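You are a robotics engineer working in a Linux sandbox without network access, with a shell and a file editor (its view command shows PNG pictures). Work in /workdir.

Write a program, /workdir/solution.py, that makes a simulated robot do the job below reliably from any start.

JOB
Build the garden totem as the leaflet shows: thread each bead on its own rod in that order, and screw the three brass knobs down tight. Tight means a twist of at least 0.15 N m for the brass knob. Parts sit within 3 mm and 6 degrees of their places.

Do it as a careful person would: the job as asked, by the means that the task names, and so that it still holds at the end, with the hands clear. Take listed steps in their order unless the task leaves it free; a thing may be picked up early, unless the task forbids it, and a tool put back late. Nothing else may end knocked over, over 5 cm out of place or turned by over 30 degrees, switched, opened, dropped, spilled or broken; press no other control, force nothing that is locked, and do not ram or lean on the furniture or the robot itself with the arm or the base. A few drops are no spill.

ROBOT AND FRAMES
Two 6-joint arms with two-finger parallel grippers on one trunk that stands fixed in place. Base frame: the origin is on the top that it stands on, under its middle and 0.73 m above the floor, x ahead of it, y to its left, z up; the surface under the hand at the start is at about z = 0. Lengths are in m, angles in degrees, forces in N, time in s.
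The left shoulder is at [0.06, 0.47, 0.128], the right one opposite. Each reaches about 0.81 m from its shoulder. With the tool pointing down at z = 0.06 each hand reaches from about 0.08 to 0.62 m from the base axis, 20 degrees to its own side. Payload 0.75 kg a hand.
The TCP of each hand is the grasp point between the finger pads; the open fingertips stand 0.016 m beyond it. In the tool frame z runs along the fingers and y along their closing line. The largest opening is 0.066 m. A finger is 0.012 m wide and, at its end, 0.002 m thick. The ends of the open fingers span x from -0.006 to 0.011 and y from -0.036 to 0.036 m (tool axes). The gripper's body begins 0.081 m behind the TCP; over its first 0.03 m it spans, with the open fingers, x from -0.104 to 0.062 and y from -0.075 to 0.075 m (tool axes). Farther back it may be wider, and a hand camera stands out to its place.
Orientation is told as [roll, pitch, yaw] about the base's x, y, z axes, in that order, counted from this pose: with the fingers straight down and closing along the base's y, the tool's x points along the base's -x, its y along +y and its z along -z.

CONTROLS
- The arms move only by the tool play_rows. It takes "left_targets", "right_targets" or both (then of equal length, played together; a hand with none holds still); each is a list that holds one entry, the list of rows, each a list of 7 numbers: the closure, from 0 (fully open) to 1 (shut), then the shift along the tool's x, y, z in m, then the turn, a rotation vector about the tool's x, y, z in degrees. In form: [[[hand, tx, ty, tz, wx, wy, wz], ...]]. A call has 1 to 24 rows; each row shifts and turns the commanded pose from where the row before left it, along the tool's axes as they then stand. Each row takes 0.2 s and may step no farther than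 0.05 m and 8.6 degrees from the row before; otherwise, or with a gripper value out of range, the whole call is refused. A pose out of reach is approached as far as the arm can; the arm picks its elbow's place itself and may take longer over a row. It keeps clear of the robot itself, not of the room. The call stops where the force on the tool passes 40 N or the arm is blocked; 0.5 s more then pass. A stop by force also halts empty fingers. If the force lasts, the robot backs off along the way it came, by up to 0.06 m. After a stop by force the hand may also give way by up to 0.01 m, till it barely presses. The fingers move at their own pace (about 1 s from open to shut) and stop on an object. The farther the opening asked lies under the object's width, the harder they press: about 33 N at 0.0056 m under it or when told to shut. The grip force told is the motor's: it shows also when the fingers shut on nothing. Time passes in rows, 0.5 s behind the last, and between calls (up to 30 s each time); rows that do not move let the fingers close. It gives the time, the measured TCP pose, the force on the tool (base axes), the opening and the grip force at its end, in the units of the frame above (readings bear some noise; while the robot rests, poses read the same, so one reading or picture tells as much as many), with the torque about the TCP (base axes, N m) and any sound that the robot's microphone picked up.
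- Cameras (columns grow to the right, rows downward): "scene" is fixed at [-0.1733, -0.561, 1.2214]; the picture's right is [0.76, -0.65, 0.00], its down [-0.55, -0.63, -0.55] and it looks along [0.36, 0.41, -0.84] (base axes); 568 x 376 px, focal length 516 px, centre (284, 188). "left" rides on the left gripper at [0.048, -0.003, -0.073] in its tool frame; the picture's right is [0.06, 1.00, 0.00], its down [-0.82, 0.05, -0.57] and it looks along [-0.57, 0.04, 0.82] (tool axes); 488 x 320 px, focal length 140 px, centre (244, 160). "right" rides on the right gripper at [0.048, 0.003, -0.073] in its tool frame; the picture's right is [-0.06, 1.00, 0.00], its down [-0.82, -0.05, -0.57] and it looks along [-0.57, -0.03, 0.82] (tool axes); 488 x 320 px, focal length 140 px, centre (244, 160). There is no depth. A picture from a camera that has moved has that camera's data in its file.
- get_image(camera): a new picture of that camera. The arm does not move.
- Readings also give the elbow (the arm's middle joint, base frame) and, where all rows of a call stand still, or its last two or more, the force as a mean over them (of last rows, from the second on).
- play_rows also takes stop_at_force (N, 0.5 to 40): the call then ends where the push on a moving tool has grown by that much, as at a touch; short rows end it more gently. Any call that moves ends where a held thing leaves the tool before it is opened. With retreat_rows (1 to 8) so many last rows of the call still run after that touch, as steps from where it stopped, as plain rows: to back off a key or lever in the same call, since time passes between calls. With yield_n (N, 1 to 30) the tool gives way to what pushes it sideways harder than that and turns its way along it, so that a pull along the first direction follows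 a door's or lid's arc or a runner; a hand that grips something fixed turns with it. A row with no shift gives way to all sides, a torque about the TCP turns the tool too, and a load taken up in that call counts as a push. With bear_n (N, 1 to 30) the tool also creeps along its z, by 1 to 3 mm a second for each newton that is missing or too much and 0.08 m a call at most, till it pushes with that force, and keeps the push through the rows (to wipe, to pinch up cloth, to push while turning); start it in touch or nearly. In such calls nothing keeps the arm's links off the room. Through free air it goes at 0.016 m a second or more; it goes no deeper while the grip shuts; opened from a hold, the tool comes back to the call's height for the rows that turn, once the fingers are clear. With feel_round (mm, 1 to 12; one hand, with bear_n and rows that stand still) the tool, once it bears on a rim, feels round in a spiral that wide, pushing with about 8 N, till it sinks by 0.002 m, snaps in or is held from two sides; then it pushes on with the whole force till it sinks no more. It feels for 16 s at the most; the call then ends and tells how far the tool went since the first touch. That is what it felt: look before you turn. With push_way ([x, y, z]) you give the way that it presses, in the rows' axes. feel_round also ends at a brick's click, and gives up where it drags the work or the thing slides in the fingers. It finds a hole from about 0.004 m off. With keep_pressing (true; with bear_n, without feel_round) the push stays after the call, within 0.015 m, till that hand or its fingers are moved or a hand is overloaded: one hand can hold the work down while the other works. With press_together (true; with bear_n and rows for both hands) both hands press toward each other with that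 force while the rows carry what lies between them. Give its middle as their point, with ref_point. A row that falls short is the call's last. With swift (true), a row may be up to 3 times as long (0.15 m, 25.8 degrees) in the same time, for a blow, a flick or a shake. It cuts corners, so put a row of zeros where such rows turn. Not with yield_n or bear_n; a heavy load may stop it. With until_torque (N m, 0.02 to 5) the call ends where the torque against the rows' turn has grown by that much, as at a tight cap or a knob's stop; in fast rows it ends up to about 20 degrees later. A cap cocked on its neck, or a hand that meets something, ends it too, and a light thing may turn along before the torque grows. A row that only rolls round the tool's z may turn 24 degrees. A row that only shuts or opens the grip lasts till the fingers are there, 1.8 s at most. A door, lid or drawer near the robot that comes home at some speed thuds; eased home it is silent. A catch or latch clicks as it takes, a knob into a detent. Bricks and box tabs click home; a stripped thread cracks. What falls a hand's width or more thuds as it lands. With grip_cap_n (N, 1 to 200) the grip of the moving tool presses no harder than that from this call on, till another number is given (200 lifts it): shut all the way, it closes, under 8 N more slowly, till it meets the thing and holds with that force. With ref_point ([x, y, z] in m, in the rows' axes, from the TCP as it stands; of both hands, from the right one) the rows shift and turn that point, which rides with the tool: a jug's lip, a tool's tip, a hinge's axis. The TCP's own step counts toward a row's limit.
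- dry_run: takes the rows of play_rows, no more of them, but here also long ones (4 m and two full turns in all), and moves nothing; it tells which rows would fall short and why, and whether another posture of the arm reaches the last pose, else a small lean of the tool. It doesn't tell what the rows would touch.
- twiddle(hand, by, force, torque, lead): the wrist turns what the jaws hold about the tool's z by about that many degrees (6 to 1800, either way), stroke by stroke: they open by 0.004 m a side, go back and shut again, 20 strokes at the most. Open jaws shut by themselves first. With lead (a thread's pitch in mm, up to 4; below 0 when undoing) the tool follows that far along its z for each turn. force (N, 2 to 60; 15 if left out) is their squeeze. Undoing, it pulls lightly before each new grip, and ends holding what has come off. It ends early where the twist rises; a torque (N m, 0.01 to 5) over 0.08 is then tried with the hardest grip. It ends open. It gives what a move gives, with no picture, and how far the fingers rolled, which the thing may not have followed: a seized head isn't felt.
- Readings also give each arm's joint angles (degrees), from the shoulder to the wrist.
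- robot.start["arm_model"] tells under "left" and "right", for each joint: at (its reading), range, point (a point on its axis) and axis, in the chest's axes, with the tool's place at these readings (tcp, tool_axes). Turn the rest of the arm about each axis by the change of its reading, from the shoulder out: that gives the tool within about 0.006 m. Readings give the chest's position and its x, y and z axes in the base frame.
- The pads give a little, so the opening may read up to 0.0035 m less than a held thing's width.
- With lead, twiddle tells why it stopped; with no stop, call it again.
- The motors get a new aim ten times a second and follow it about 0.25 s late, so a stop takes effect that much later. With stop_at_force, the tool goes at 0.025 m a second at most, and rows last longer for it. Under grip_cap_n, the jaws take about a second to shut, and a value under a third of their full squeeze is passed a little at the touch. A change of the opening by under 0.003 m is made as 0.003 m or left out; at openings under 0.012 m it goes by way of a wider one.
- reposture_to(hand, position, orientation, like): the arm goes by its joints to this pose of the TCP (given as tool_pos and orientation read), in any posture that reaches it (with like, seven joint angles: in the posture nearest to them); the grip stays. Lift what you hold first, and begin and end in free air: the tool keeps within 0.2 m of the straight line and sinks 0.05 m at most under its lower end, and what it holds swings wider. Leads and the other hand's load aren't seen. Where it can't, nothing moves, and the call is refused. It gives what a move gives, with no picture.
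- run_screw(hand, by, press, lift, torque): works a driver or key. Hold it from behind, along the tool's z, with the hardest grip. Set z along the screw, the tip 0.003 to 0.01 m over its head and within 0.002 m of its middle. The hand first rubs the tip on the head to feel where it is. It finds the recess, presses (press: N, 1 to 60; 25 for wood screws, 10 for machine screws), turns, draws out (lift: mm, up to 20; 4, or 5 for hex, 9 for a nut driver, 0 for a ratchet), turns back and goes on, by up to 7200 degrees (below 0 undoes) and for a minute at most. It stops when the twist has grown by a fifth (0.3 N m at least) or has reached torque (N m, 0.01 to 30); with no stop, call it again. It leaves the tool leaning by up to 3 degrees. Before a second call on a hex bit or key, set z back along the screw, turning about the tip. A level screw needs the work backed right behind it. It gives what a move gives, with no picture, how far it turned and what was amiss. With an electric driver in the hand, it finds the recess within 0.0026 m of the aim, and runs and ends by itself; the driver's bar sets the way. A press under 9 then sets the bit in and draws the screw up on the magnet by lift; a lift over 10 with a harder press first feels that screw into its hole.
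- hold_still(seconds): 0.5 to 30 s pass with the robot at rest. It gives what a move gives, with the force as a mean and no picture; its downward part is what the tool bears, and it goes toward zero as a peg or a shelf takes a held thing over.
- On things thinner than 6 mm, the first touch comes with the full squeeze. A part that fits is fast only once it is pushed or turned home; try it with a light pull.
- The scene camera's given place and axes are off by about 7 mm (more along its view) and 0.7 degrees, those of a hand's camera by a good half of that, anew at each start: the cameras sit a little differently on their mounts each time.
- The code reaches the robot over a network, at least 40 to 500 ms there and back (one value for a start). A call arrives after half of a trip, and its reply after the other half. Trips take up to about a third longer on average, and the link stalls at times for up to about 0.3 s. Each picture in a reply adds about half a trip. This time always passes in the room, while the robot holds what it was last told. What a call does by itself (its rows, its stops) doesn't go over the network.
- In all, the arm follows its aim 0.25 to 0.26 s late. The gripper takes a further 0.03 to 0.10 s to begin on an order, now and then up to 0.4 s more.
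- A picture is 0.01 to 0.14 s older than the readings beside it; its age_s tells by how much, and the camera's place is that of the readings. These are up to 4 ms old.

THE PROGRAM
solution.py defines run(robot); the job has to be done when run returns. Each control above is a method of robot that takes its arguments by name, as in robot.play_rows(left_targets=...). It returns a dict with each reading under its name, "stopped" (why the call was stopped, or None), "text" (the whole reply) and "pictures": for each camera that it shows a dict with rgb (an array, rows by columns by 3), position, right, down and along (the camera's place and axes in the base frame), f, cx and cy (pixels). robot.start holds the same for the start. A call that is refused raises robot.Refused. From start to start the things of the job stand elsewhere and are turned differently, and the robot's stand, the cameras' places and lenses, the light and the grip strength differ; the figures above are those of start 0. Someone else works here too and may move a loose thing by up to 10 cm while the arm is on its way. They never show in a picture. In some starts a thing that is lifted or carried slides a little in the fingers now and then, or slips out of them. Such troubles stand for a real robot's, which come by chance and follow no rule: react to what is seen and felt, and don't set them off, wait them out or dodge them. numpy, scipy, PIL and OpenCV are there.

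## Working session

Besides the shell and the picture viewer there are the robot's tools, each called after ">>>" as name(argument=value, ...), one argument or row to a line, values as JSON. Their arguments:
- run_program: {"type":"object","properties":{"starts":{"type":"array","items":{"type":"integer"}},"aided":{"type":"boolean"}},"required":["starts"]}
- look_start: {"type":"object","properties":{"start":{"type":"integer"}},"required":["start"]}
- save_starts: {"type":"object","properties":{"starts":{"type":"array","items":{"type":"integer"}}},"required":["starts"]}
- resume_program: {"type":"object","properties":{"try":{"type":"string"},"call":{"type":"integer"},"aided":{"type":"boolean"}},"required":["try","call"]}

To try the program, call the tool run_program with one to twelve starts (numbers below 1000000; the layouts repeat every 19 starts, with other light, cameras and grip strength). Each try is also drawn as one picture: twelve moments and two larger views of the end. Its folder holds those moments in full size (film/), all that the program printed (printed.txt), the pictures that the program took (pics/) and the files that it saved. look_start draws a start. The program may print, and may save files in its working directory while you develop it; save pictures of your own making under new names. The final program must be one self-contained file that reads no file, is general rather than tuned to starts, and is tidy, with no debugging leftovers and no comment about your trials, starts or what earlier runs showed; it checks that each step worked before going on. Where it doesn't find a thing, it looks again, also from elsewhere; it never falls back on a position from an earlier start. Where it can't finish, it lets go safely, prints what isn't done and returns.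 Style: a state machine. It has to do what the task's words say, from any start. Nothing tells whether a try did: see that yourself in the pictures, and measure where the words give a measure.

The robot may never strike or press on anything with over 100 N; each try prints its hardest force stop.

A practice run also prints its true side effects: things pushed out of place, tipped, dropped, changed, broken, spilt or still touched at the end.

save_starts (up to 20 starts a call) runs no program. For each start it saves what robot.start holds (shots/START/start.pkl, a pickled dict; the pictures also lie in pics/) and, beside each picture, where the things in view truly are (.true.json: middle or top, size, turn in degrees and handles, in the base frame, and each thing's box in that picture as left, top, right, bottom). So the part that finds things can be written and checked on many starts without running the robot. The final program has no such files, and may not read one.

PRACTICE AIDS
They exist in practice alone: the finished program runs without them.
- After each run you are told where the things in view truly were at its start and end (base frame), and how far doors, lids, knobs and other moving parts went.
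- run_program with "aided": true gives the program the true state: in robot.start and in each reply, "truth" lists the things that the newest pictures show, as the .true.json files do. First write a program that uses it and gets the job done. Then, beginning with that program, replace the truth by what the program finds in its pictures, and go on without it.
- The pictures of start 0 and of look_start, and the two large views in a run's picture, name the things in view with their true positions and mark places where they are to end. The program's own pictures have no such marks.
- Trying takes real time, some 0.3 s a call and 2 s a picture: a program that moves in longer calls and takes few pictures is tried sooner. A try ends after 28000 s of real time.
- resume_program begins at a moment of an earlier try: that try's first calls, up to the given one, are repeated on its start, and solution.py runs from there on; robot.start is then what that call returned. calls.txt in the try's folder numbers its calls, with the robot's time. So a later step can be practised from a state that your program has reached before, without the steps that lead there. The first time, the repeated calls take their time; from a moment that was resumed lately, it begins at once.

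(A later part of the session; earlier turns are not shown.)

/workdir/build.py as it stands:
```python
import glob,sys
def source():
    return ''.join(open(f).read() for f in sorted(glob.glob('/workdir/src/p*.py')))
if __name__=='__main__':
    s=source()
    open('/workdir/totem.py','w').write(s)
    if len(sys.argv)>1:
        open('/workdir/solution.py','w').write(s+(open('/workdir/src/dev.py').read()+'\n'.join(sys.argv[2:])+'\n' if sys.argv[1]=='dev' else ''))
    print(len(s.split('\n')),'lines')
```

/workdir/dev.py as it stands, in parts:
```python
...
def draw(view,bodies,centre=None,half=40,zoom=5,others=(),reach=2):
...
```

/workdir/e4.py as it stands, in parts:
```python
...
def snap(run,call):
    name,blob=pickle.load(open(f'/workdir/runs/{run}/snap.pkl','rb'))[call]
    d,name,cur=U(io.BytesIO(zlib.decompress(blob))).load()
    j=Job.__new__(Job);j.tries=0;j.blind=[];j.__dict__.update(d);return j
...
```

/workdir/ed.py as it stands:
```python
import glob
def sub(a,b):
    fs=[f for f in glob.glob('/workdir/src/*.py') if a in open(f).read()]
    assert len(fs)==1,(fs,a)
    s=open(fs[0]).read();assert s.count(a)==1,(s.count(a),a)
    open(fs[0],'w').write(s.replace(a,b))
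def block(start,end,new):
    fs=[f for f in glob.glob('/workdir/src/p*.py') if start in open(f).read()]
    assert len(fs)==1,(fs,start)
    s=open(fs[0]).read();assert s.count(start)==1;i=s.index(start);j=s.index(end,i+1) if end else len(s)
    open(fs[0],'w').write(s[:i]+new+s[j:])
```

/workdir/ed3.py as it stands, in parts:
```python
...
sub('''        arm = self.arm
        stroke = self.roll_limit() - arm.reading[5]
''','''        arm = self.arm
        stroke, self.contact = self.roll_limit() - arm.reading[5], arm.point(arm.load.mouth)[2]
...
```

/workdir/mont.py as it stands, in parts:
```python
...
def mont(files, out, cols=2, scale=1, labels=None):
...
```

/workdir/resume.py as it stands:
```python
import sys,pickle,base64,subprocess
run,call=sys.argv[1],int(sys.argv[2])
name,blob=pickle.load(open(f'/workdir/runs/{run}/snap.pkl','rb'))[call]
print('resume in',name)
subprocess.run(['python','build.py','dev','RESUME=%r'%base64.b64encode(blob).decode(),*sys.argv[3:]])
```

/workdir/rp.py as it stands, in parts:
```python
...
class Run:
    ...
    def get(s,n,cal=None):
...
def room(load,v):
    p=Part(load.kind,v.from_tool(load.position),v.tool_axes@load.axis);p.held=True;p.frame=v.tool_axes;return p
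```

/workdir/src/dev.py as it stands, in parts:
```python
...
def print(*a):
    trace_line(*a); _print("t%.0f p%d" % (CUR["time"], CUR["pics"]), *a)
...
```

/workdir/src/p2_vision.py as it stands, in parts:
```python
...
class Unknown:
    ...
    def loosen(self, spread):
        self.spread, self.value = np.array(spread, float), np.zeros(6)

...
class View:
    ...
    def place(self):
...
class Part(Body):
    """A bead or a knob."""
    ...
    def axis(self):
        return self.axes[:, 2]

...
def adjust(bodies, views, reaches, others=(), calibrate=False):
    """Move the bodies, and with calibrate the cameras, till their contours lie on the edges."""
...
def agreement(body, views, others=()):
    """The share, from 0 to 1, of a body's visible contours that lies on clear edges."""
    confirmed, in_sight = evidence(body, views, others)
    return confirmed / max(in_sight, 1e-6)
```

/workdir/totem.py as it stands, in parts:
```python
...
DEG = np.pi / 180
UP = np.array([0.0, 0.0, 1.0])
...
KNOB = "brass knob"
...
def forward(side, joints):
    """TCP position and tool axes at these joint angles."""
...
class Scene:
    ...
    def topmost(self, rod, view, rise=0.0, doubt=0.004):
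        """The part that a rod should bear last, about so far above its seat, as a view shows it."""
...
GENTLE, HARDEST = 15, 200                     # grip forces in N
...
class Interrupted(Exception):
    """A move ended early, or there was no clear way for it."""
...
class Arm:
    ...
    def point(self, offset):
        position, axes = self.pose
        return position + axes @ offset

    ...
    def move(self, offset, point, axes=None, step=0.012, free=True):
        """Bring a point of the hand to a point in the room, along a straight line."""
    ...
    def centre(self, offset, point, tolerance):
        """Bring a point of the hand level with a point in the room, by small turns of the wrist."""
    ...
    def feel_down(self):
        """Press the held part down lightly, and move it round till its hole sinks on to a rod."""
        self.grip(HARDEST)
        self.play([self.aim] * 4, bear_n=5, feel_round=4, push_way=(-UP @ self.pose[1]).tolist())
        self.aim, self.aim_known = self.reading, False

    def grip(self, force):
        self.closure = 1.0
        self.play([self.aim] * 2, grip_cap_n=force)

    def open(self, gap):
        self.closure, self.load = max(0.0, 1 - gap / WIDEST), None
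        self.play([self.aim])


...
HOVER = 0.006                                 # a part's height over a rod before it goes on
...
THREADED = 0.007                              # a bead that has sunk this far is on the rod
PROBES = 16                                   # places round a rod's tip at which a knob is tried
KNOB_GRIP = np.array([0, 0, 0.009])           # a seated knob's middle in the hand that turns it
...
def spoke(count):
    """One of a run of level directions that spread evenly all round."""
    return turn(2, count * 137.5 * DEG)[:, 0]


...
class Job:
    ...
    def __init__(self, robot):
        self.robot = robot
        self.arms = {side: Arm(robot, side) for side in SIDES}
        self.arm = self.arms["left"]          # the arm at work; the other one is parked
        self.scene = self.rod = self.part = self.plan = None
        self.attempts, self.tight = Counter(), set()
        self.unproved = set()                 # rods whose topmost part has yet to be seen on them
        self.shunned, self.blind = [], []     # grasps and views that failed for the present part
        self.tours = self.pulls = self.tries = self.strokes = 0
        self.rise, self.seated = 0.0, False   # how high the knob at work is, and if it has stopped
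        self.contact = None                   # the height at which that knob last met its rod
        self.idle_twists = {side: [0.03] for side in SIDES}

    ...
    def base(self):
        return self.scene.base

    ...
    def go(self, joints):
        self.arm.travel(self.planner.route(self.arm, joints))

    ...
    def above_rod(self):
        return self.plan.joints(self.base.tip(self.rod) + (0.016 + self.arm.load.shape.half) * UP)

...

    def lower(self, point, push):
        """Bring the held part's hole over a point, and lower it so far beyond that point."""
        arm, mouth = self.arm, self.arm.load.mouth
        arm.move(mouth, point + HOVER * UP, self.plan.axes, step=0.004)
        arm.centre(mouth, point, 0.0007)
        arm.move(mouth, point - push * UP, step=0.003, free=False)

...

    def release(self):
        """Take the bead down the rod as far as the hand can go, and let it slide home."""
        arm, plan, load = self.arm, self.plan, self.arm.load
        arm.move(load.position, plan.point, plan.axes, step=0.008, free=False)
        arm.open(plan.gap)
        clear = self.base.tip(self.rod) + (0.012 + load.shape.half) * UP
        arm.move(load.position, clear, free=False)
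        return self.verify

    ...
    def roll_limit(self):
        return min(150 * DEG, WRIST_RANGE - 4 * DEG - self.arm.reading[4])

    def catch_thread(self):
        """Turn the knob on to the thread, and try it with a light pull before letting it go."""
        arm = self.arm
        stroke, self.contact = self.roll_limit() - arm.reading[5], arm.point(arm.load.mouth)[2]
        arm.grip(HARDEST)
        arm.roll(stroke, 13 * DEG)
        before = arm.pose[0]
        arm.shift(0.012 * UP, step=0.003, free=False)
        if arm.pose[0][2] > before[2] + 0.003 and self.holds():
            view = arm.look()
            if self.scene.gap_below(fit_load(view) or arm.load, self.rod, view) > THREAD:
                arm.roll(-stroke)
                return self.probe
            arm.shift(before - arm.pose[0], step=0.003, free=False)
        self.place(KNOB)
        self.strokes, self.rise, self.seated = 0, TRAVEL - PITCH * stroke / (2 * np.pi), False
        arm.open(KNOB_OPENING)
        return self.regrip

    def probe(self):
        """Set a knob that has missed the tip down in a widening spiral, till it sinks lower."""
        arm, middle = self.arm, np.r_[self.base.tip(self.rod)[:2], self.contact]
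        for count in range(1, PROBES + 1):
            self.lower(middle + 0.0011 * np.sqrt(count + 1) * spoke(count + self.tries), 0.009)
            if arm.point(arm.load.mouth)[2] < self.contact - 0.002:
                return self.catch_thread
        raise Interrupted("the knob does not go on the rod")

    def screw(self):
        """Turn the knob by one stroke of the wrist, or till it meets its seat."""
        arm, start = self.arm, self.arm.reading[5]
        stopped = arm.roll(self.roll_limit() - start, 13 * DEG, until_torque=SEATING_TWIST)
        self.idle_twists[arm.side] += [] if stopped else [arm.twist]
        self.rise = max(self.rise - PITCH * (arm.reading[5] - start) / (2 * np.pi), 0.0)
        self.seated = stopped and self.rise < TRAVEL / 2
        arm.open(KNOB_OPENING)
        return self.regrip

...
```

```bash
cd /workdir && cat runs/044_start46/trace.txt | cut -c1-130 | grep -v best_plan | tail -118 | head -50; python - <<'E'
import numpy as np
for c in range(1,17):
    a=(c+1)*137.5*np.pi/180;r=1.1*np.sqrt(c+1);print(c,round(r*np.cos(a),1),round(r*np.sin(a),1),end=' | ')
E
```

```text
     fit_load 0.80 [-0.5 0.1 9.9] tilt -0 (was [ 0.4 0. 10.4] -0) gap 24.5
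aim t998 c411 p93 cpu7 rod 2 brass knob #1
     fit_load 0.66 [-1.  0.1 10.7] tilt -0 (was [-0.5 0.1 9.9] -0) gap 24.5
     follow_base True 0.21 [-1.3 0.7 -0.4] [-0.3  0.3 -0. ]
     follow_rod True 0.37 [-0.1 -0.  0. ] tip [312.2 -8.6 168.1]
thread t1002 c413 p94 cpu8 rod 2 brass knob #1
     move [0.3 0.5 0.1]
     centre [0.3 0.5 6.1]
     move [0.5 0.1 8.3]
catch_thread t1012 c416 p94 cpu8 rod 2 brass knob #1
     move [0.1 0.2 0.6]
     fit_load 0.75 [-0.2 0.1 10. ] tilt -0 (was [-1.  0.1 10.7] -0) gap 24.1
probe t1025 c421 p95 cpu8 rod 2 brass knob #1
     move [-0.4 1.1 1.9]
     centre [-0.1 0.1 7.2]
     move [0.7 0.1 8.8]
     move [-0.6 -0.  0.5]
     centre [-0.6 -0.  6.5]
     move [ 0.1 -0.  9. ]
     move [-0.1 0.5 -1. ]
     centre [-0.1 0.5 5. ]
     move [-0.3 1.  8.6]
     move [-0.6 0.7 0.6]
     centre [ 0.8 -0.4 3.8]
     move [-1.4 1.2 8.8]
     move [-0.8 0.3 -0.4]
     centre [ 0.6 -0.1 5.1]
     move [-0.4 1.  8.7]
     move [-1.3 0.9 -2.9]
     centre [ 0.2 -0.4 4.1]
     move [-1.1 -0.  6.7]
catch_thread t1071 c444 p95 cpu8 rod 2 brass knob #1
     move [ 0.2 -0.5 0.7]
     fit_load 0.72 [-0.2 0.1 9.9] tilt -0 (was [-1.  0.1 10.7] -0) gap 24.1
probe t1084 c449 p96 cpu9 rod 2 brass knob #1
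     move [-0.3 -0.4 1.1]
     centre [-0.3 -0.4 7.1]
     move [ 0.3 -0.7 11.3]
     move [ 0.2 -1.2 0.5]
     centre [0.2 0.5 5.5]
     move [ 0.5 0.5 11.6]
     move [-0.6 0.4 -0.3]
     centre [-0.6 0.4 5.7]
     move [-1.  0.5 10.8]
     move [-1.5 -0.8 0.3]
     centre [ 0.6 -0.4 3.9]
     move [ 0.7 -0.2 11.4]
     move [-1.3 -0.7 -0.6]
     centre [-0. -0.4 6.2]
     move [ 0.3 0. 11.1]
1 0.1 -1.5 | 2 1.2 1.5 | 3 -2.2 -0.4 | 4 2.1 -1.3 | 5 -0.7 2.6 | 6 -1.3 -2.6 | 7 2.9 1.1 | 8 -3.0 1.3 | 9 1.5 -3.2 | 10 1.1 3.5 | 11 -3.3 -1.9 | 12 3.9 -0.9 | 13 -2.4 3.4 | 14 -0.6 -4.2 | 15 3.4 2.8 | 16 -4.5 0.2 | 
```

```bash
cd /workdir && cat > ed4.py <<'E'
from ed import *
block('''    def lower(self, point, push):''','''    def release(self):''','''    def lower(self, point):
        """Bring the held part's hole down on a point with a light push; tells how far it sinks."""
        arm, mouth = self.arm, self.arm.load.mouth
        arm.move(mouth, point + HOVER * UP, self.plan.axes, step=0.004)
        arm.centre(mouth, point, 0.0007)
        arm.move(mouth, point - 0.012 * UP, step=0.003, free=False)
        return point[2] - arm.point(mouth)[2]

    def thread(self):
        """Lower the part on to the rod's tip; with a bead that does not sink, feel for the tip."""
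        arm, load, tip = self.arm, self.arm.load, self.base.tip(self.rod)
        self.tries += 1
        self.go(self.above_rod())
        if load.kind == KNOB:
            arm.grip(HARDEST)
            self.lower(tip + 0.002 * UP)
            self.contacts = [arm.point(load.mouth)]
            return self.catch_thread
        if self.lower(tip + 0.0025 * (self.tries > 1) * spoke(self.attempts[self.rod])) < THREADED:
            arm.feel_down()
        if tip[2] - arm.point(load.mouth)[2] < THREADED:
            raise Interrupted("the bead does not go on the rod")
        self.place(load.kind)
        return self.release

''')
sub('''        stroke, self.contact = self.roll_limit() - arm.reading[5], arm.point(arm.load.mouth)[2]
        arm.grip(HARDEST)
''','''        stroke = self.roll_limit() - arm.reading[5]
''')
block('''    def probe(self):''','''    def screw(self):''','''    def probe(self):
        """Set a knob that missed the tip down in a spiral round where it sank most, till it sinks."""
        while len(self.contacts) < PROBES:
            heights = np.array(self.contacts)[:, 2]
            best = heights.argmin() if np.ptp(heights) > 0.0012 else 0
            radius = 0.0012 * np.sqrt(len(heights) - best)
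            middle = np.r_[self.contacts[best][:2], heights.max()]
            sunk = self.lower(middle + radius * spoke(len(heights) + self.tries))
            self.contacts.append(self.arm.point(self.arm.load.mouth))
            if sunk > 0.0022:
                return self.catch_thread
        raise Interrupted("the knob does not go on the rod")

''')
sub('''        self.contact = None                   # the height at which that knob last met its rod
''','''        self.contacts = []                    # where its mouth was when it came down on the rod
''')
sub('PROBES = 16  ','PROBES = 20  ')
E
python ed4.py; python resume.py 044_start46 411 "$(cat x9.txt)"
```

```text
2069 lines
resume in aim
```

>>> resume_program(
  try="044_start46",
  call=411,
)

```text
start 46: the program ran to its end; ended at 1275 s after 118 calls; force stops 0; side effects: none; picture: runs/045_start46/film.png
truly, at the start (base frame, m): totem base middle [0.31, 0.065, 0.101], turned -90.0 degrees; disc bead middle [0.314, 0.388, 0.021], turned -144.0 degrees; round bead middle [0.169, -0.202, 0.014], turned 170.0 degrees; tapered bead middle [0.183, -0.315, 0.012], turned 138.0 degrees; disc bead middle [0.456, 0.37, 0.021], turned -53.0 degrees; barrel bead middle [0.212, 0.198, 0.025], turned -24.0 degrees; barrel bead middle [0.218, 0.347, 0.025], turned 3.0 degrees; disc bead middle [0.41, -0.083, 0.021], turned -25.0 degrees; round bead middle [0.26, -0.105, 0.026], turned 90.0 degrees; tapered bead middle [0.226, 0.423, 0.024], turned 150.0 degrees; disc bead middle [0.327, -0.309, 0.021], turned -14.0 degrees; round bead middle [0.318, -0.126, 0.026], turned 175.0 degrees; round bead middle [0.35, 0.317, 0.026], turned 90.0 degrees; disc bead middle [0.35, 0.235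, 0.021], turned 90.0 degrees; tapered bead middle [0.436, -0.261, 0.024], turned 88.0 degrees; barrel bead middle [0.364, -0.195, 0.025], turned -114.0 degrees
truly, at the end (base frame, m): totem base middle [0.309, 0.066, 0.101], turned -90.0 degrees; disc bead middle [0.308, 0.145, 0.051], turned -171.0 degrees; round bead middle [0.308, 0.145, 0.073], turned -126.0 degrees; tapered bead middle [0.308, 0.146, 0.099], turned 77.0 degrees; disc bead middle [0.308, 0.145, 0.119], turned -92.0 degrees; barrel bead middle [0.212, 0.198, 0.025], turned -24.0 degrees; barrel bead middle [0.309, 0.066, 0.055], turned -45.0 degrees; disc bead middle [0.309, 0.065, 0.077], turned -21.0 degrees; round bead middle [0.308, 0.066, 0.099], turned 119.0 degrees; tapered bead middle [0.308, 0.065, 0.125], turned 64.0 degrees; disc bead middle [0.327, -0.309, 0.021], turned -14.0 degrees; round bead middle [0.318, -0.126, 0.026], turned 175.0 degrees; round bead middle [0.309, -0.014, 0.056], turned 13.0 degrees; disc bead middle [0.309, -0.014, 0.079], turned 49.0 degrees; tapered bead middle [0.309, -0.014, 0.099], turned 110.0 degrees; barrel bead middle [0.308, -0.014, 0.123], turned -33.0 degrees
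t1247 p101 probe: the knob does not go on the rod
t1275 p103 END t1275 c531 p103 cpu4 {0, 1} [4, 4, 5] grip 32.5
```

```bash
cd /workdir; cat runs/045_start46/trace.txt | cut -c1-130 | grep -v -e best_plan -e centre | tail -70
```

```text
     move [ 0.5 0.3 12. ]
     move [ 0.4 -0.7 -0. ]
     move [ 0.6 0.1 11.7]
     move [-0.2 0.1 0.5]
     move [-0.6 0.6 10.9]
     move [ 0.3 -0.5 0.6]
     move [ 1.5 -0.4 12.3]
     move [-0.5 0.4 0.3]
     move [-1.2 0.6 10. ]
     move [-0.8 -0.3 0.7]
     move [ 0.4 -1.  7.6]
catch_thread t1086 c447 p95 cpu2 rod 2 brass knob #1
     move [-0.4 -0.8 0.1]
     fit_load 0.74 [-0.2 0.1 9.9] tilt -0 (was [-1.1 0.1 10.8] -0) gap 24.1
probe t1098 c451 p96 cpu2 rod 2 brass knob #1
     move [ 0.4 0.1 -0.3]
     move [-0.1 -0.7 7.8]
catch_thread t1103 c453 p96 cpu2 rod 2 brass knob #1
     move [-0.7 0.5 0.4]
     fit_load 0.74 [0. 0.1 9.9] tilt -0 (was [-1.1 0.1 10.8] -0) gap 24.1
probe t1115 c457 p97 cpu2 rod 2 brass knob #1
     move [-0.3 0.1 0.5]
     move [ 0.4 -0.1 9.2]
catch_thread t1120 c459 p97 cpu2 rod 2 brass knob #1
     move [-0.3 -0.8 0.7]
     fit_load 0.75 [-0.2 0.1 10. ] tilt -0 (was [-1.1 0.1 10.8] -0) gap 24.1
probe t1132 c463 p98 cpu2 rod 2 brass knob #1
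     move [-0. -0.9 0.7]
     move [-1.7 -0.2 9.3]
catch_thread t1144 c469 p98 cpu2 rod 2 brass knob #1
     move [-0. -0.4 0.1]
     fit_load 0.71 [ 0.2 0.1 10. ] tilt -0 (was [-1.1 0.1 10.8] -0) gap 24.1
probe t1156 c473 p99 cpu3 rod 2 brass knob #1
     move [-0. -1.5 0.3]
     move [ 0.7 -1.8 8.1]
catch_thread t1167 c479 p99 cpu3 rod 2 brass knob #1
     move [-0.4 -1.5 -0.5]
     fit_load 0.76 [ 0.3 0.1 10.1] tilt -0 (was [-1.1 0.1 10.8] -0) gap 24.1
probe t1179 c483 p100 cpu3 rod 2 brass knob #1
     move [-1.4 -1.4 0.5]
     move [-0.6 -0.8 10.6]
     move [-0.2 -1.2 -1.3]
     move [-0.6 -1.6 11.2]
     move [-0.5 -0.7 -0.6]
     move [-0.3 -0.7 9.9]
     move [-0.8 -0.6 -1. ]
     move [-0.2 -0.8 11.2]
     move [-0.8 -1.8 -1.6]
     move [-0.9 -2.3 9.6]
catch_thread t1226 c507 p100 cpu3 rod 2 brass knob #1
     move [-2.2 -0.4 -1.9]
     fit_load 0.72 [ 0.3 0.1 10.2] tilt -0 (was [-1.1 0.1 10.8] -0) gap 24.1
probe t1238 c511 p101 cpu3 rod 2 brass knob #1
     move [-0.9 -1.6 1.8]
     move [-0.3 -2.5 10.5]
probe: the knob does not go on the rod
recover t1247 c516 p101 cpu3 rod 2 brass knob #1
inspect t1249 c517 p101 cpu3 rod 2 brass knob #2
     fit_load 0.73 [-0.2 0.1 10.7] tilt -0 (was [-1.1 0.1 10.8] -0) gap 24.1
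aim t1249 c518 p102 cpu3 rod 2 brass knob #2
     fit_load 0.68 [-0.5 0.1 11.1] tilt -0 (was [-0.2 0.1 10.7] -0) gap 24.1
     follow_base True 0.23 [-1.3 0.3 -0.8] [-0.2  0.4  0. ]
     follow_rod True 0.34 [ 0.2 -0.  0. ] tip [311.8 -8.7 167.6]
thread t1252 c520 p103 cpu4 rod 2 brass knob #2
     move [-1.2 -2.8 1.4]
     move [-1.9 -2.5 7.6]
catch_thread t1265 c526 p103 cpu4 rod 2 brass knob #2
     move [ 0.  0.3 -11.8]
regrip t1275 c529 p103 cpu4 rod 2 brass knob #2
END t1275 c531 p103 cpu4 {0, 1} [4, 4, 5] grip 32.5
```

```bash
cd /workdir && cat e4.py; python - <<'E'
import pickle,zlib,sys,types,numpy as np
import totem
for n in ('solution','snapshots','program','__main__'):
    if n!='__main__': sys.modules[n]=totem
S=pickle.load(open('runs/045_start46/snap.pkl','rb'))
print([(k,v[0]) for k,v in S.items()])
class U(pickle.Unpickler):
    def find_class(s,m,n):
        return getattr(totem,n) if hasattr(totem,n) and not m.startswith(('numpy','collections')) else super().find_class(m,n)
import io
np.set_printoptions(precision=1,suppress=True)
for c in (516,526):
    d=U(io.BytesIO(zlib.decompress(S[c][1]))).load()[0]
    print(((np.array(d['contacts'])-d['scene'].base.tip(2))*1000), d['scene'].base.tip(2)*1000, d['arm'].joints*57.3)
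E
ls runs/045_start46 runs/045_start46/pics; sed -n 30,45p runs/045_start46/calls.txt | cut -c1-200
```

```text
from rp import *
import zlib,types
np.set_printoptions(precision=1,suppress=True)
sys.modules['solution']=sys.modules['snapshots']=T
class U(pickle.Unpickler):
    def find_class(s,m,n):
        return getattr(T,n) if hasattr(T,n) and isinstance(getattr(T,n),type) and not m.startswith(('numpy','collections','types')) else super().find_class(m,n)
import io
def snap(run,call):
    name,blob=pickle.load(open(f'/workdir/runs/{run}/snap.pkl','rb'))[call]
    d,name,cur=U(io.BytesIO(zlib.decompress(blob))).load()
    j=Job.__new__(Job);j.tries=0;j.blind=[];j.__dict__.update(d);return j
if __name__=='__main__':
    j=snap('031_start45',150)
    P=j.planner;a=j.arm
    print(a.side,a.joints/DEG,a.pose[0]*1000,a.gap,P.room(a.side,a.joints[None],a.gap)*1000,P.strain(a.side,a.joints))
    plan=j.best_plan(lambda p:p.grasp(j.part,j.rod,j.shunned));g=plan.joints(plan.point+plan.way_out)
    print(g/DEG,P.room(a.side,g[None],a.gap)*1000)
    try: print(np.array(P.route(a,g))/DEG)
    except Interrupted as e: print(e)
    print([t*1000 for t in P.tips])
[(411, 'aim'), (413, 'thread'), (417, 'catch_thread'), (421, 'probe'), (447, 'catch_thread'), (451, 'probe'), (453, 'catch_thread'), (457, 'probe'), (459, 'catch_thread'), (463, 'probe'), (469, 'catch_thread'), (473, 'probe'), (479, 'catch_thread'), (483, 'probe'), (507, 'catch_thread'), (511, 'probe'), (516, 'recover'), (517, 'inspect'), (518, 'aim'), (520, 'thread'), (526, 'catch_thread'), (529, 'regrip')]
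[[ 0.   0.1 -1.2]
 [-0.7 -0.3 -1.3]
 [ 2.3  0.7 -0.8]
 [-1.4  0.2 -1.3]
 [ 2.6 -0.8 -0.8]
 [-0.1  2.8 -1.1]
 [-1.9 -1.9 -1.9]
 [ 4.6  0.8 -0.6]
 [-4.7 -0.6 -2.6]
 [-3.8 -2.7 -4.9]
 [-3.5 -2.3 -4.8]
 [-4.8 -3.6 -3.3]
 [-3.5 -3.3 -3.2]
 [-4.4 -2.5 -4.4]
 [-4.8 -6.2 -1.9]
 [-2.1 -2.4 -1.4]
 [-7.3 -3.2 -2.7]
 [-1.6 -5.9 -1.3]
 [-4.9 -1.4 -2.9]
 [-6.5 -8.1 -2.1]] [312.6  -8.9 168.3] [  61.4   33.2   48.9   -0.    96.6 -133.6]
[[-1.9 -2.5 -2.4]] [311.8  -8.7 167.6] [  61.2   36.2   43.8    0.4   99.5 -133.6]
runs/045_start46:
calls.txt
film
film.png
log.pkl
pics
printed.txt
snap.pkl
solution.py
trace.txt

runs/045_start46/pics:
463_right.json
463_right.png
465_right.json
465_right.png
472_right.json
472_right.png
504_right.json
504_right.png
510_right.json
510_right.png
516_right.json
516_right.png
527_right.json
527_right.png
537_right.json
537_right.png
566_right.json
566_right.png
574_right.json
574_right.png
576_right.json
576_right.png
30 60.5 s get_image
31 63.7 s play_rows
32 64.1 s get_image
33 66.8 s play_rows
34 67.1 s get_image
35 70.7 s play_rows
36 71.0 s get_image
37 74.3 s play_rows
38 74.6 s get_image
39 77.7 s play_rows
40 78.0 s get_image
41 82.0 s play_rows
42 82.3 s get_image
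43 86.3 s play_rows
44 86.6 s get_image
45 92.3 s play_rows
```

```bash
cd /workdir && cat rp.py dev.py mont.py | head -90
```

```text
from dev import *
import glob,json
from PIL import Image
class Run:
    def __init__(s,name):
        s.dir=glob.glob(f'/workdir/runs/{name}*')[0];s.log=pickle.load(open(s.dir+'/log.pkl','rb'))
        s.files=[f for f in sorted(glob.glob(s.dir+'/pics/*.png'),key=lambda f:int(os.path.basename(f).split('_')[0])) if not os.path.basename(f).startswith('000')]
        s.files=s.files[-len(s.log):]
    def get(s,n,cal=None):
        n-=s.log[0]['n']-1;e=s.log[n-1];d=pickle.loads(e['blob']);c=Calibration.__new__(Calibration);c.side=e['side']
        j,m,c.wood,c.camera_position,c.camera_axes=(pickle.loads(s.log[cal-1]['blob']) if cal else d)['cal'][c.side]
        c.joints=Unknown(np.array([0.9,0.6,0.7,2.3,1.5,2.3])*DEG);c.mount=Unknown([0.004]*3+[0.4*DEG]*3);c.joints.value=j;c.mount.value=m
        def P(t):
            if t is None: return None
            p=Part(t[0],t[1]);p.axes=t[2];return p
        pic=dict(e['picture'],rgb=np.array(Image.open(s.files[n-1]).convert('RGB')))
        v=View(c,pic,e['gap'],P(d['load']));v.entry=e;S=None
        if 'base' in d:
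            S=Scene.__new__(Scene);S.board=Board(*d['board'][1:]);S.leaflet=Leaflet(*d['leaflet'][1:]);S.base=Base(*d['base'][1:],d['stacks'])
            S.base.stacks=d['stacks'];S.loose=[P(t) for t in d['loose']];S.mistakes=[]
            S.part=min(S.loose,key=lambda p:np.linalg.norm(p.position-d['part'][1]),default=None) if d['part'] else None
        return v,S
    def where(s,*states): return [e['n'] for e in s.log if e['state'] in states]
def room(load,v):
    p=Part(load.kind,v.from_tool(load.position),v.tool_axes@load.axis);p.held=True;p.frame=v.tool_axes;return p
import os
os.environ['OPENBLAS_NUM_THREADS']='1'
import pickle,time,sys
import totem as T
from totem import *
from mont import mont
cv2.setNumThreads(1)
np.set_printoptions(precision=4,suppress=True,linewidth=200)
def load(n,true_cal=False):
    G=pickle.load(open(f'/workdir/gt/{n}.pkl','rb'));st=G['start'];cals={}
    for h in SIDES:
        R=Rotation.from_euler('xyz',st[h+'_orientation'],degrees=True).as_matrix()@TOOL_DOWN
        c=cals[h]=Calibration(h,st['pictures'][h],np.array(st[h+'_tool_pos']),R)
        if true_cal:
            x=G['cal'][h];c.joints.value=x[:6].copy();c.mount.value=np.r_[x[6:9],c.camera_axes@x[9:]]
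    V=[View(cals[v['h']],v['pic'],0.0659) for v in G['views']]
    return G,cals,V
def draw(view,bodies,centre=None,half=40,zoom=5,others=(),reach=2):
    if centre is None: x0=y0=0;w,h=view.size
    else:
        p=view.project(np.array(centre))[0];x0,y0=int(p[0])-half,int(p[1])-half;w=h=2*half
    M=np.array([[zoom,0,-x0*zoom+(zoom-1)/2],[0,zoom,-y0*zoom+(zoom-1)/2]],float)
    im=np.clip(cv2.warpAffine(view.rgb,M,(int(w*zoom),int(h*zoom)),flags=cv2.INTER_CUBIC),0,255).astype(np.uint8)
    for b in bodies:
        cover=view.cover(fingers=False) if b.held else view.cover(others)
        for c in b.contours(view):
            t=trace(view,c,cover,reach)
            if t is None: continue
            t=list(vars(t).values())[:4];px=view.project(t[0])[0]
            for p,n,f,cl in zip(px,*t[1:]):
                a=M@[*p,1];e=M@[*(p+n*f),1]
                cv2.circle(im,tuple((a*16).astype(int)),int(10+2*zoom),(255,0,0),-1,cv2.LINE_AA,4)
                if cl>0.15: cv2.circle(im,tuple((e*16).astype(int)),int(8+2*zoom),(0,255,255) if cl>0.5 else (255,0,255),-1,cv2.LINE_AA,4)
    return im
import sys, numpy as np
from PIL import Image, ImageDraw
def mont(files, out, cols=2, scale=1, labels=None):
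    ims=[Image.open(f).convert('RGB') if isinstance(f,str) else Image.fromarray(f) for f in files]
    ims=[i.resize((int(i.width*scale),int(i.height*scale)),Image.LANCZOS) for i in ims]
    w=max(i.width for i in ims);h=max(i.height for i in ims)
    rows=(len(ims)+cols-1)//cols
    M=Image.new('RGB',(w*cols,h*rows))
    for k,i in enumerate(ims):
        d=ImageDraw.Draw(i)
        l=labels[k] if labels else (files[k] if isinstance(files[k],str) else str(k))
        d.text((2,2),str(l)[-40:],fill=(255,0,255))
        M.paste(i,((k%cols)*w,(k//cols)*h))
    M.save(out)
if __name__=='__main__':
    mont(sys.argv[4:],sys.argv[1],int(sys.argv[2]),float(sys.argv[3]))
```

```bash
cd /workdir && cat > v1.py <<'E'
from rp import *
R=Run('045_start46');ims=[];ls=[]
for e in R.log[:]:
    v,S=R.get(e['n'])
    if v.load is None: continue
    p=room(v.load,v);p.loosen([0.004,0.0005,0.004,0.1,0.3,0.1]);adjust([p],[v],(6,4,3,2,2))
    ax=p.axis@v.tool_axes
    print(e['n'],e['state'],((p.position-v.tool_position)@v.tool_axes*1000).round(1),(ax/DEG).round(1)[:2],round(agreement(p,[v]),2))
    if e['n'] in (94,95,96,99,102,103):
        ims.append(draw(v,[p],p.position-0.01*UP,45,5));ls.append('%d %s'%(e['n'],e['state']))
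mont(ims,'m.png',3,1,ls)
E
python v1.py
```

```text
94 aim [0.1 0.  9.8] [ 6.3 -0.1] 0.74
95 catch_thread [0.2 0.  9.5] [2.1 0.2] 0.78
96 catch_thread [0.2 0.1 9.7] [ 1.9 -0.3] 0.76
97 catch_thread [0.6 0.  9.4] [ 3.1 -0.2] 0.74
98 catch_thread [0.2 0.  9.7] [ 2.3 -0.4] 0.75
99 catch_thread [ 0.8 -0.   9.5] [ 3.4 -0.7] 0.73
100 catch_thread [ 0.7 -0.   9.8] [ 2.6 -1. ] 0.78
101 catch_thread [0.7 0.  9.8] [ 2.7 -1.2] 0.74
102 inspect [ 0.9 -0.   9.8] [ 5.7 -0.4] 0.72
103 aim [ 0.6  0.  10.2] [ 6.  -0.4] 0.73
```

View /workdir/m.png

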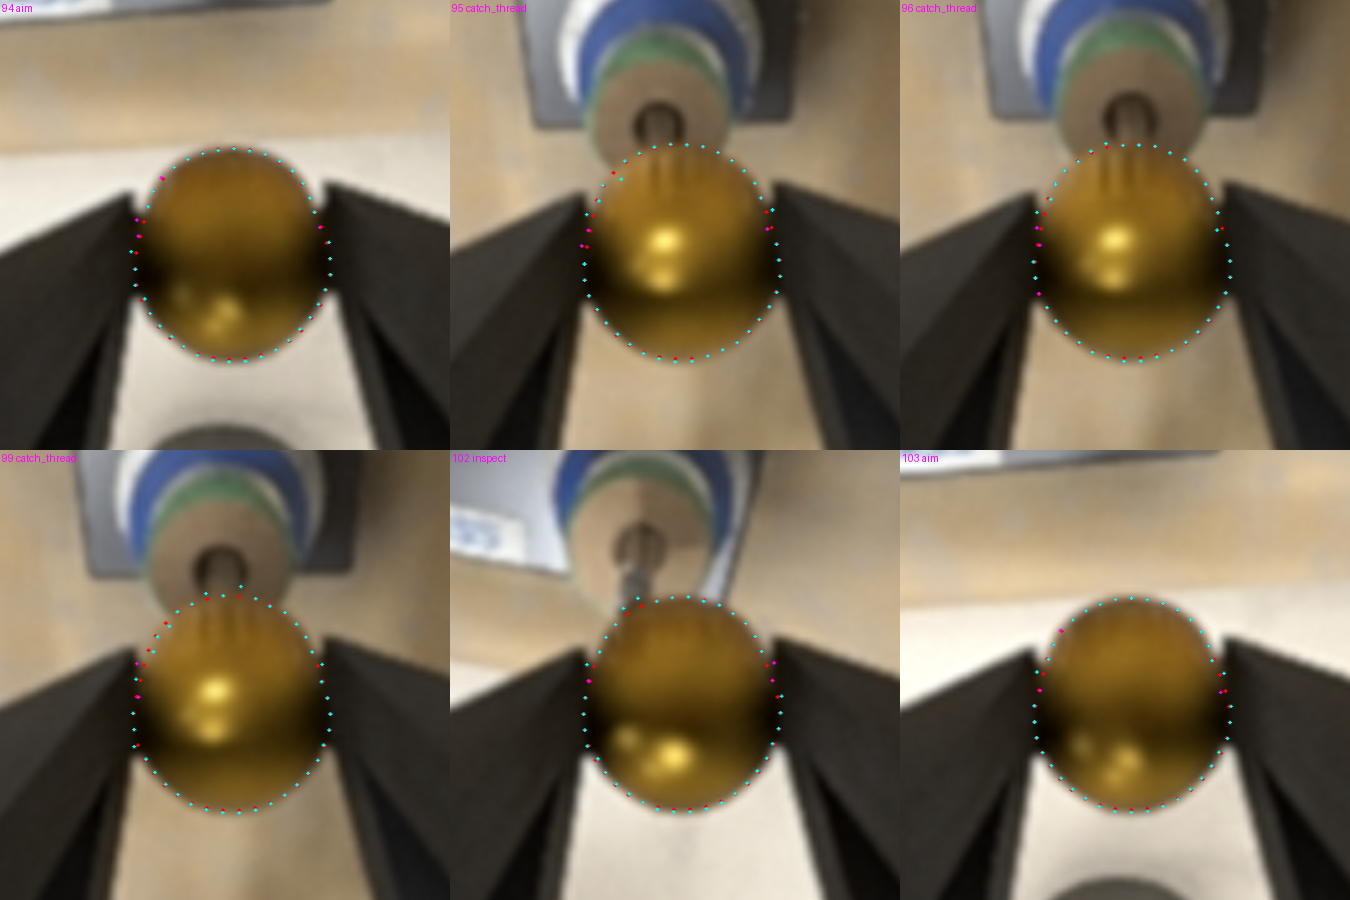

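```bash
cd /workdir && cat > v2.py <<'E'
from rp import *
for name in ('036_start40','036_start41','037_start64','037_start46','043_start46','044_start46'):
  R=Run(name);print(name);last=None
  for e in R.log[:]:
    if e['state'] not in('inspect','aim','catch_thread'):continue
    v,S=R.get(e['n'])
    if v.load is None or v.load.kind!=KNOB: continue
    p=room(v.load,v);p.loosen([0.004,0.0005,0.004,0.1,0.3,0.1]);adjust([p],[v],(6,4,3,2,2))
    ax=p.axis@v.tool_axes;q=(p.position-v.tool_position)@v.tool_axes*1000
    key=(e['rod'],e['side'])
    if key!=last: print('\n  ',key,end=' ');last=key
    print('%s%d(%.1f %.1f %.0f)'%(e['state'][0],e['n'],q[0],q[2],ax[0]/DEG),end=' ')
  print()
E
python v2.py | cut -c1-700
```

```text
036_start40

   (0, 'left') i147(2.7 6.9 12) a148(1.5 7.6 6) 
   (2, 'right') i161(1.6 6.4 3) i166(1.7 5.4 8) a167(1.1 6.3 9) 
   (1, 'left') i179(-0.8 14.2 -27) 
   (1, 'right') i184(0.3 5.4 12) a185(-0.0 6.0 7) 
036_start41

   (0, 'left') i137(4.5 5.7 20) i142(2.1 5.4 10) a143(1.6 5.5 8) i144(0.1 0.4 3) a145(-1.5 1.5 -7) i146(-1.3 6.5 6) i147(-0.0 5.0 3) a148(-1.4 6.0 -8) i149(0.6 4.3 3) a150(0.2 4.8 5) i160(1.0 4.2 8) a161(1.0 4.1 7) i162(-3.7 9.2 -5) 
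   (2, 'left') i167(-0.7 7.9 -20) 
   (2, 'right') i172(-1.5 6.5 7) a173(-3.8 8.5 -3) i178(2.4 5.1 9) a179(-1.3 8.0 -9) 
   (1, 'left') i193(1.1 5.0 39) i198(0.3 6.1 54) i203(2.3 4.4 10) a204(2.7 3.5 9) 
   (0, 'right') i217(0.3 8.5 -34) 
   (0, 'left') i222(-0.8 11.7 -55) i227(2.0 5.9 8) a228(-1.1 8.5 -10) i229(-0.5 7.9 -8) a230(1.0 6.6 2) i231(0.6 6.6 9) a232(0.8 6.1 2) i233(1.7 5.2 8) a234(-0.5 7.0 -7) i235(1.1 6.0 9) i240(2.7 4.0 9) 
037_start64

   (0, 'left') i111(0.5 6.6 7) a112(0.7 6.2 9) 
   (2, 'left') i126(-2.3 9.9 -15) 
   (2, 'right') i131(1.1 4.9 7) a132(1.0 5.2 9) c133(2.0 5.8 6) 
   (1, 'right') i147(0.0 7.7 24) i152(-0.2 7.0 -50) 
   (1, 'left') i157(2.0 9.5 -52) i162(1.4 7.1 10) a163(0.4 8.3 8) 
037_start46

   (0, 'left') i153(-1.0 3.8 6) a154(-0.9 3.8 8) c155(0.5 0.5 -8) 
   (2, 'right') i167(-0.4 7.2 7) a168(-0.6 7.4 10) c169(-0.3 7.0 7) i170(0.2 6.6 10) a171(-0.1 6.9 11) c172(-0.5 7.2 7) i173(-0.3 7.1 9) a174(-0.0 6.7 12) c175(-0.4 7.1 7) i176(-0.2 6.9 9) 
   (1, 'left') i181(-0.7 3.7 8) a182(-0.6 3.5 9) 
   (2, 'right') i195(0.9 6.3 9) a196(1.0 6.0 10) c197(0.5 5.7 -11) i198(1.1 5.8 8) a199(1.2 5.7 11) c200(1.3 5.6 6) i201(1.2 5.7 6) a202(1.1 5.8 11) c203(0.9 5.9 8) i204(1.3 5.6 7) i209(1.6 6.8 8) a210(1.2 7.4 10) i215(1.7 7.6 11) a216(1.0 8.4 10) c217(0.9 8.3 8) i218(1.3 8.0 9) a219(1.0 8.3 10) c220(1.4 7.8 12) i221(1.3 8.0 10) a222(1.1 8.1 11) c223(0.8 8.4 10) i224(1.2 8.0 10) i229(1.4 7.1 12) a230(0.8 7.8 10) c231(0.8 7.6 6) i232(1.3 7.0 7) a233(1.1 7.3 11) i238(1.4 10.3 21) 
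043_start46

   (2, 'right') i93(1.3 5.9 8) a94(1.7 5.6 11) 
044_start46

   (2, 'right') i93(0.5 9.2 6) a94(0.2 9.7 7) c95(0.2 9.6 2) c96(0.6 9.2 4) i97(-0.1 10.1 5) a98(0.1 9.8 7) c99(0.2 9.5 3) 
```

```bash
cd /workdir && cat > v3.py <<'E'
from rp import *
R=Run('045_start46');v,S=R.get(103);print(v.tool_axes.round(2))
print(forward('right',np.array([61.4,33.2,48.9,0,96.6,-133.6])*DEG)[1].round(2))
for name in ('036_start40','037_start64','037_start46'):
  R=Run(name);print(name);last=None
  for e in R.log[:]:
    if e['state'] not in('regrip',):continue
    v,S=R.get(e['n'])
    k=S.topmost(e['rod'],v,0.003,0.003)
    if not k: continue
    p=Part(KNOB,k.position,UP);p.frame=v.tool_axes;p.loosen([0.004,0.002,0.004,0.1,0.3,0.1]);adjust([p],[v],(4,3,2,2))
    ax=p.axis@v.tool_axes;q=(p.position-v.tool_position)@v.tool_axes*1000
    key=(e['rod'],e['side'])
    if key!=last: print('\n  ',key,end=' ');last=key
    print('(%.1f %.1f %.0f|%.0f)'%(q[0],q[2],ax[0]/DEG,(UP@v.tool_axes)[0]/DEG),end=' ')
  print()
E
python v3.py | cut -c1-300
```

```text
[[ 1.   -0.    0.  ]
 [-0.   -1.   -0.01]
 [ 0.    0.01 -1.  ]]
[[ 0.97  0.26  0.01]
 [ 0.26 -0.97  0.02]
 [ 0.02 -0.02 -1.  ]]
036_start40

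   (0, 'left') (0.1 15.1 16|-0) (-1.0 6.0 -14|0) (-3.2 9.9 10|1) (-1.8 13.7 5|1) (-0.4 1.6 -15|-0) (2.4 7.2 -9|-1) (-0.5 12.2 -12|0) (0.7 5.7 -11|-0) (2.3 2.4 2|-0) 
   (2, 'right') (-3.6 12.5 -1|-0) (-1.5 9.4 3|0) (-0.9 1.1 1|-0) (-1.2 3.2 4|0) (-0.7 3.5 5|-0) (-1.2 5.3 3|0) (-2.0 5.8 4|0) (-0.1 8.0 4|0) 
   (1, 'right') (-4.4 14.9 1|1) (-1.6 8.4 5|1) (-1.4 10.0 4|0) (-2.2 12.4 3|1) (-0.9 4.2 4|-1) (-2.1 14.0 3|1) (-1.2 4.7 9|1) (-0.1 4.5 3|-0) (-0.8 14.1 1|1) (-2.0 6.1 -1|0) (-3.2 15.7 3|-0) 
037_start64

   (0, 'left') (-1.1 12.5 -13|-0) (-0.8 5.9 -25|-0) (-0.4 7.9 -8|0) (2.6 7.3 -8|-0) (0.3 8.7 -14|0) (4.1 6.3 -11|0) (5.5 3.3 -8|0) (5.0 5.3 -6|-0) (4.8 11.0 -15|1) (7.7 -1.9 -7|0) 
   (2, 'right') (-3.7 2.7 -7|-1) (-2.3 8.8 0|0) (-1.7 12.2 5|1) (-2.2 3.8 3|1) (-0.5 5.9 2|-1) (-0.1 11.6 3|-0) (-1.6 13.7 4|1) (-1.8 7.9 9|-1) (0.4 11.3 8|-2) 
   (1, 'left') (0.8 15.7 0|-1) (0.5 6.8 0|0) (-0.6 8.8 -2|0) (1.9 12.5 4|0) (0.8 7.0 8|-0) (0.5 4.5 1|-1) (-1.4 14.3 2|1) (-2.1 11.4 -1|-0) (1.0 16.7 4|-1) 
037_start46

   (0, 'left') (-2.6 -0.8 -12|0) (2.8 2.8 8|-0) (1.5 5.1 8|-0) (-0.0 7.4 14|0) (0.3 8.6 12|0) (1.6 9.4 -14|-0) (4.5 6.3 -12|0) (1.6 3.8 -17|-1) 
   (1, 'left') (-5.7 14.6 -0|0) (0.6 8.7 6|-0) (-0.5 12.2 8|0) (0.6 3.3 9|-0) (0.2 10.7 12|0) (-1.0 15.2 6|0) (-1.5 10.6 4|-0) (0.4 7.6 11|-1) (0.8 14.5 9|0) 
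```

```bash
cd /workdir && python build.py && grep -nE '^.{101,}$' src/p*.py
```

```text
2069 lines
src/p1_geometry.py:70:    "knob": Shape([(2, 11), (5.5, 10.1), (9, 7.9), (11.4, 5.2), (12.5, 2.5), (12.4, -11)], (4.2, -11),
src/p2_vision.py:194:        return np.arccos(np.clip(abs(self.axis[2]) if self.shape.symmetric else self.axis[2], -1, 1))
src/p2_vision.py:205:            found.append(Contour(self.world(circle(radius, height)), level, None, self.colour, trust))
src/p2_vision.py:216:    """Points along the edges of a box's top and bottom, with the origin in the middle of its top."""
src/p2_vision.py:293:        return self.world(np.array([[0.035, -0.1, 0], [-0.035, -0.1, 0]]) * np.sign(ROD_PLACES[rod]))
src/p3_scene.py:180:        self.leaflet = max((self.try_leaflet(across, views[::2]) for across in (-0.06, -0.02, 0.02, 0.06)),
src/p3_scene.py:290:        places = [(word, place, best_views(views, place, 3)) for word, place in seeds(views, self.base)
src/p3_scene.py:319:        """Fit a loose part anew from where it lay; False, and no change, if it is not found there."""
src/p4_arm.py:125:        if stopped or (free and np.linalg.norm(strides(self.side, [path[-1], self.reading])[0]) > 0.025):
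src/p5_plan.py:236:        return all(any(self.screwing(side, base.tip(rod), margin) for side in SIDES) for rod in RODS)
src/p5_plan.py:263:        cost = self.assess(side, positions, axes, self.tips[rod] + (HOVER + half) * UP - points, gap,
src/p5_plan.py:278:        cost[(np.minimum(free, board.inside(points) - shape.radius) < 0.012) | (reach > 0.68)] = np.inf
src/p5_plan.py:332:        return [Plan(cost[k], side, axes[k], part.position, Part(part.kind, offsets[k], tops[k]), gap)
src/p6_job.py:123:        self.plan = self.best_plan(lambda planner: task(planner, self.arm.side, self.arm.load, self.rod))
src/p6_job.py:198:            if self.arm.load or self.unproved or any(part.kind == kind for part in self.scene.loose):
src/p6_job.py:407:        """Set a knob that missed the tip down in a spiral round where it sank most, till it sinks."""
src/p6_job.py:458:        """Twist the seated knob till the fingers creep on it, and measure the twist that it bears."""
```

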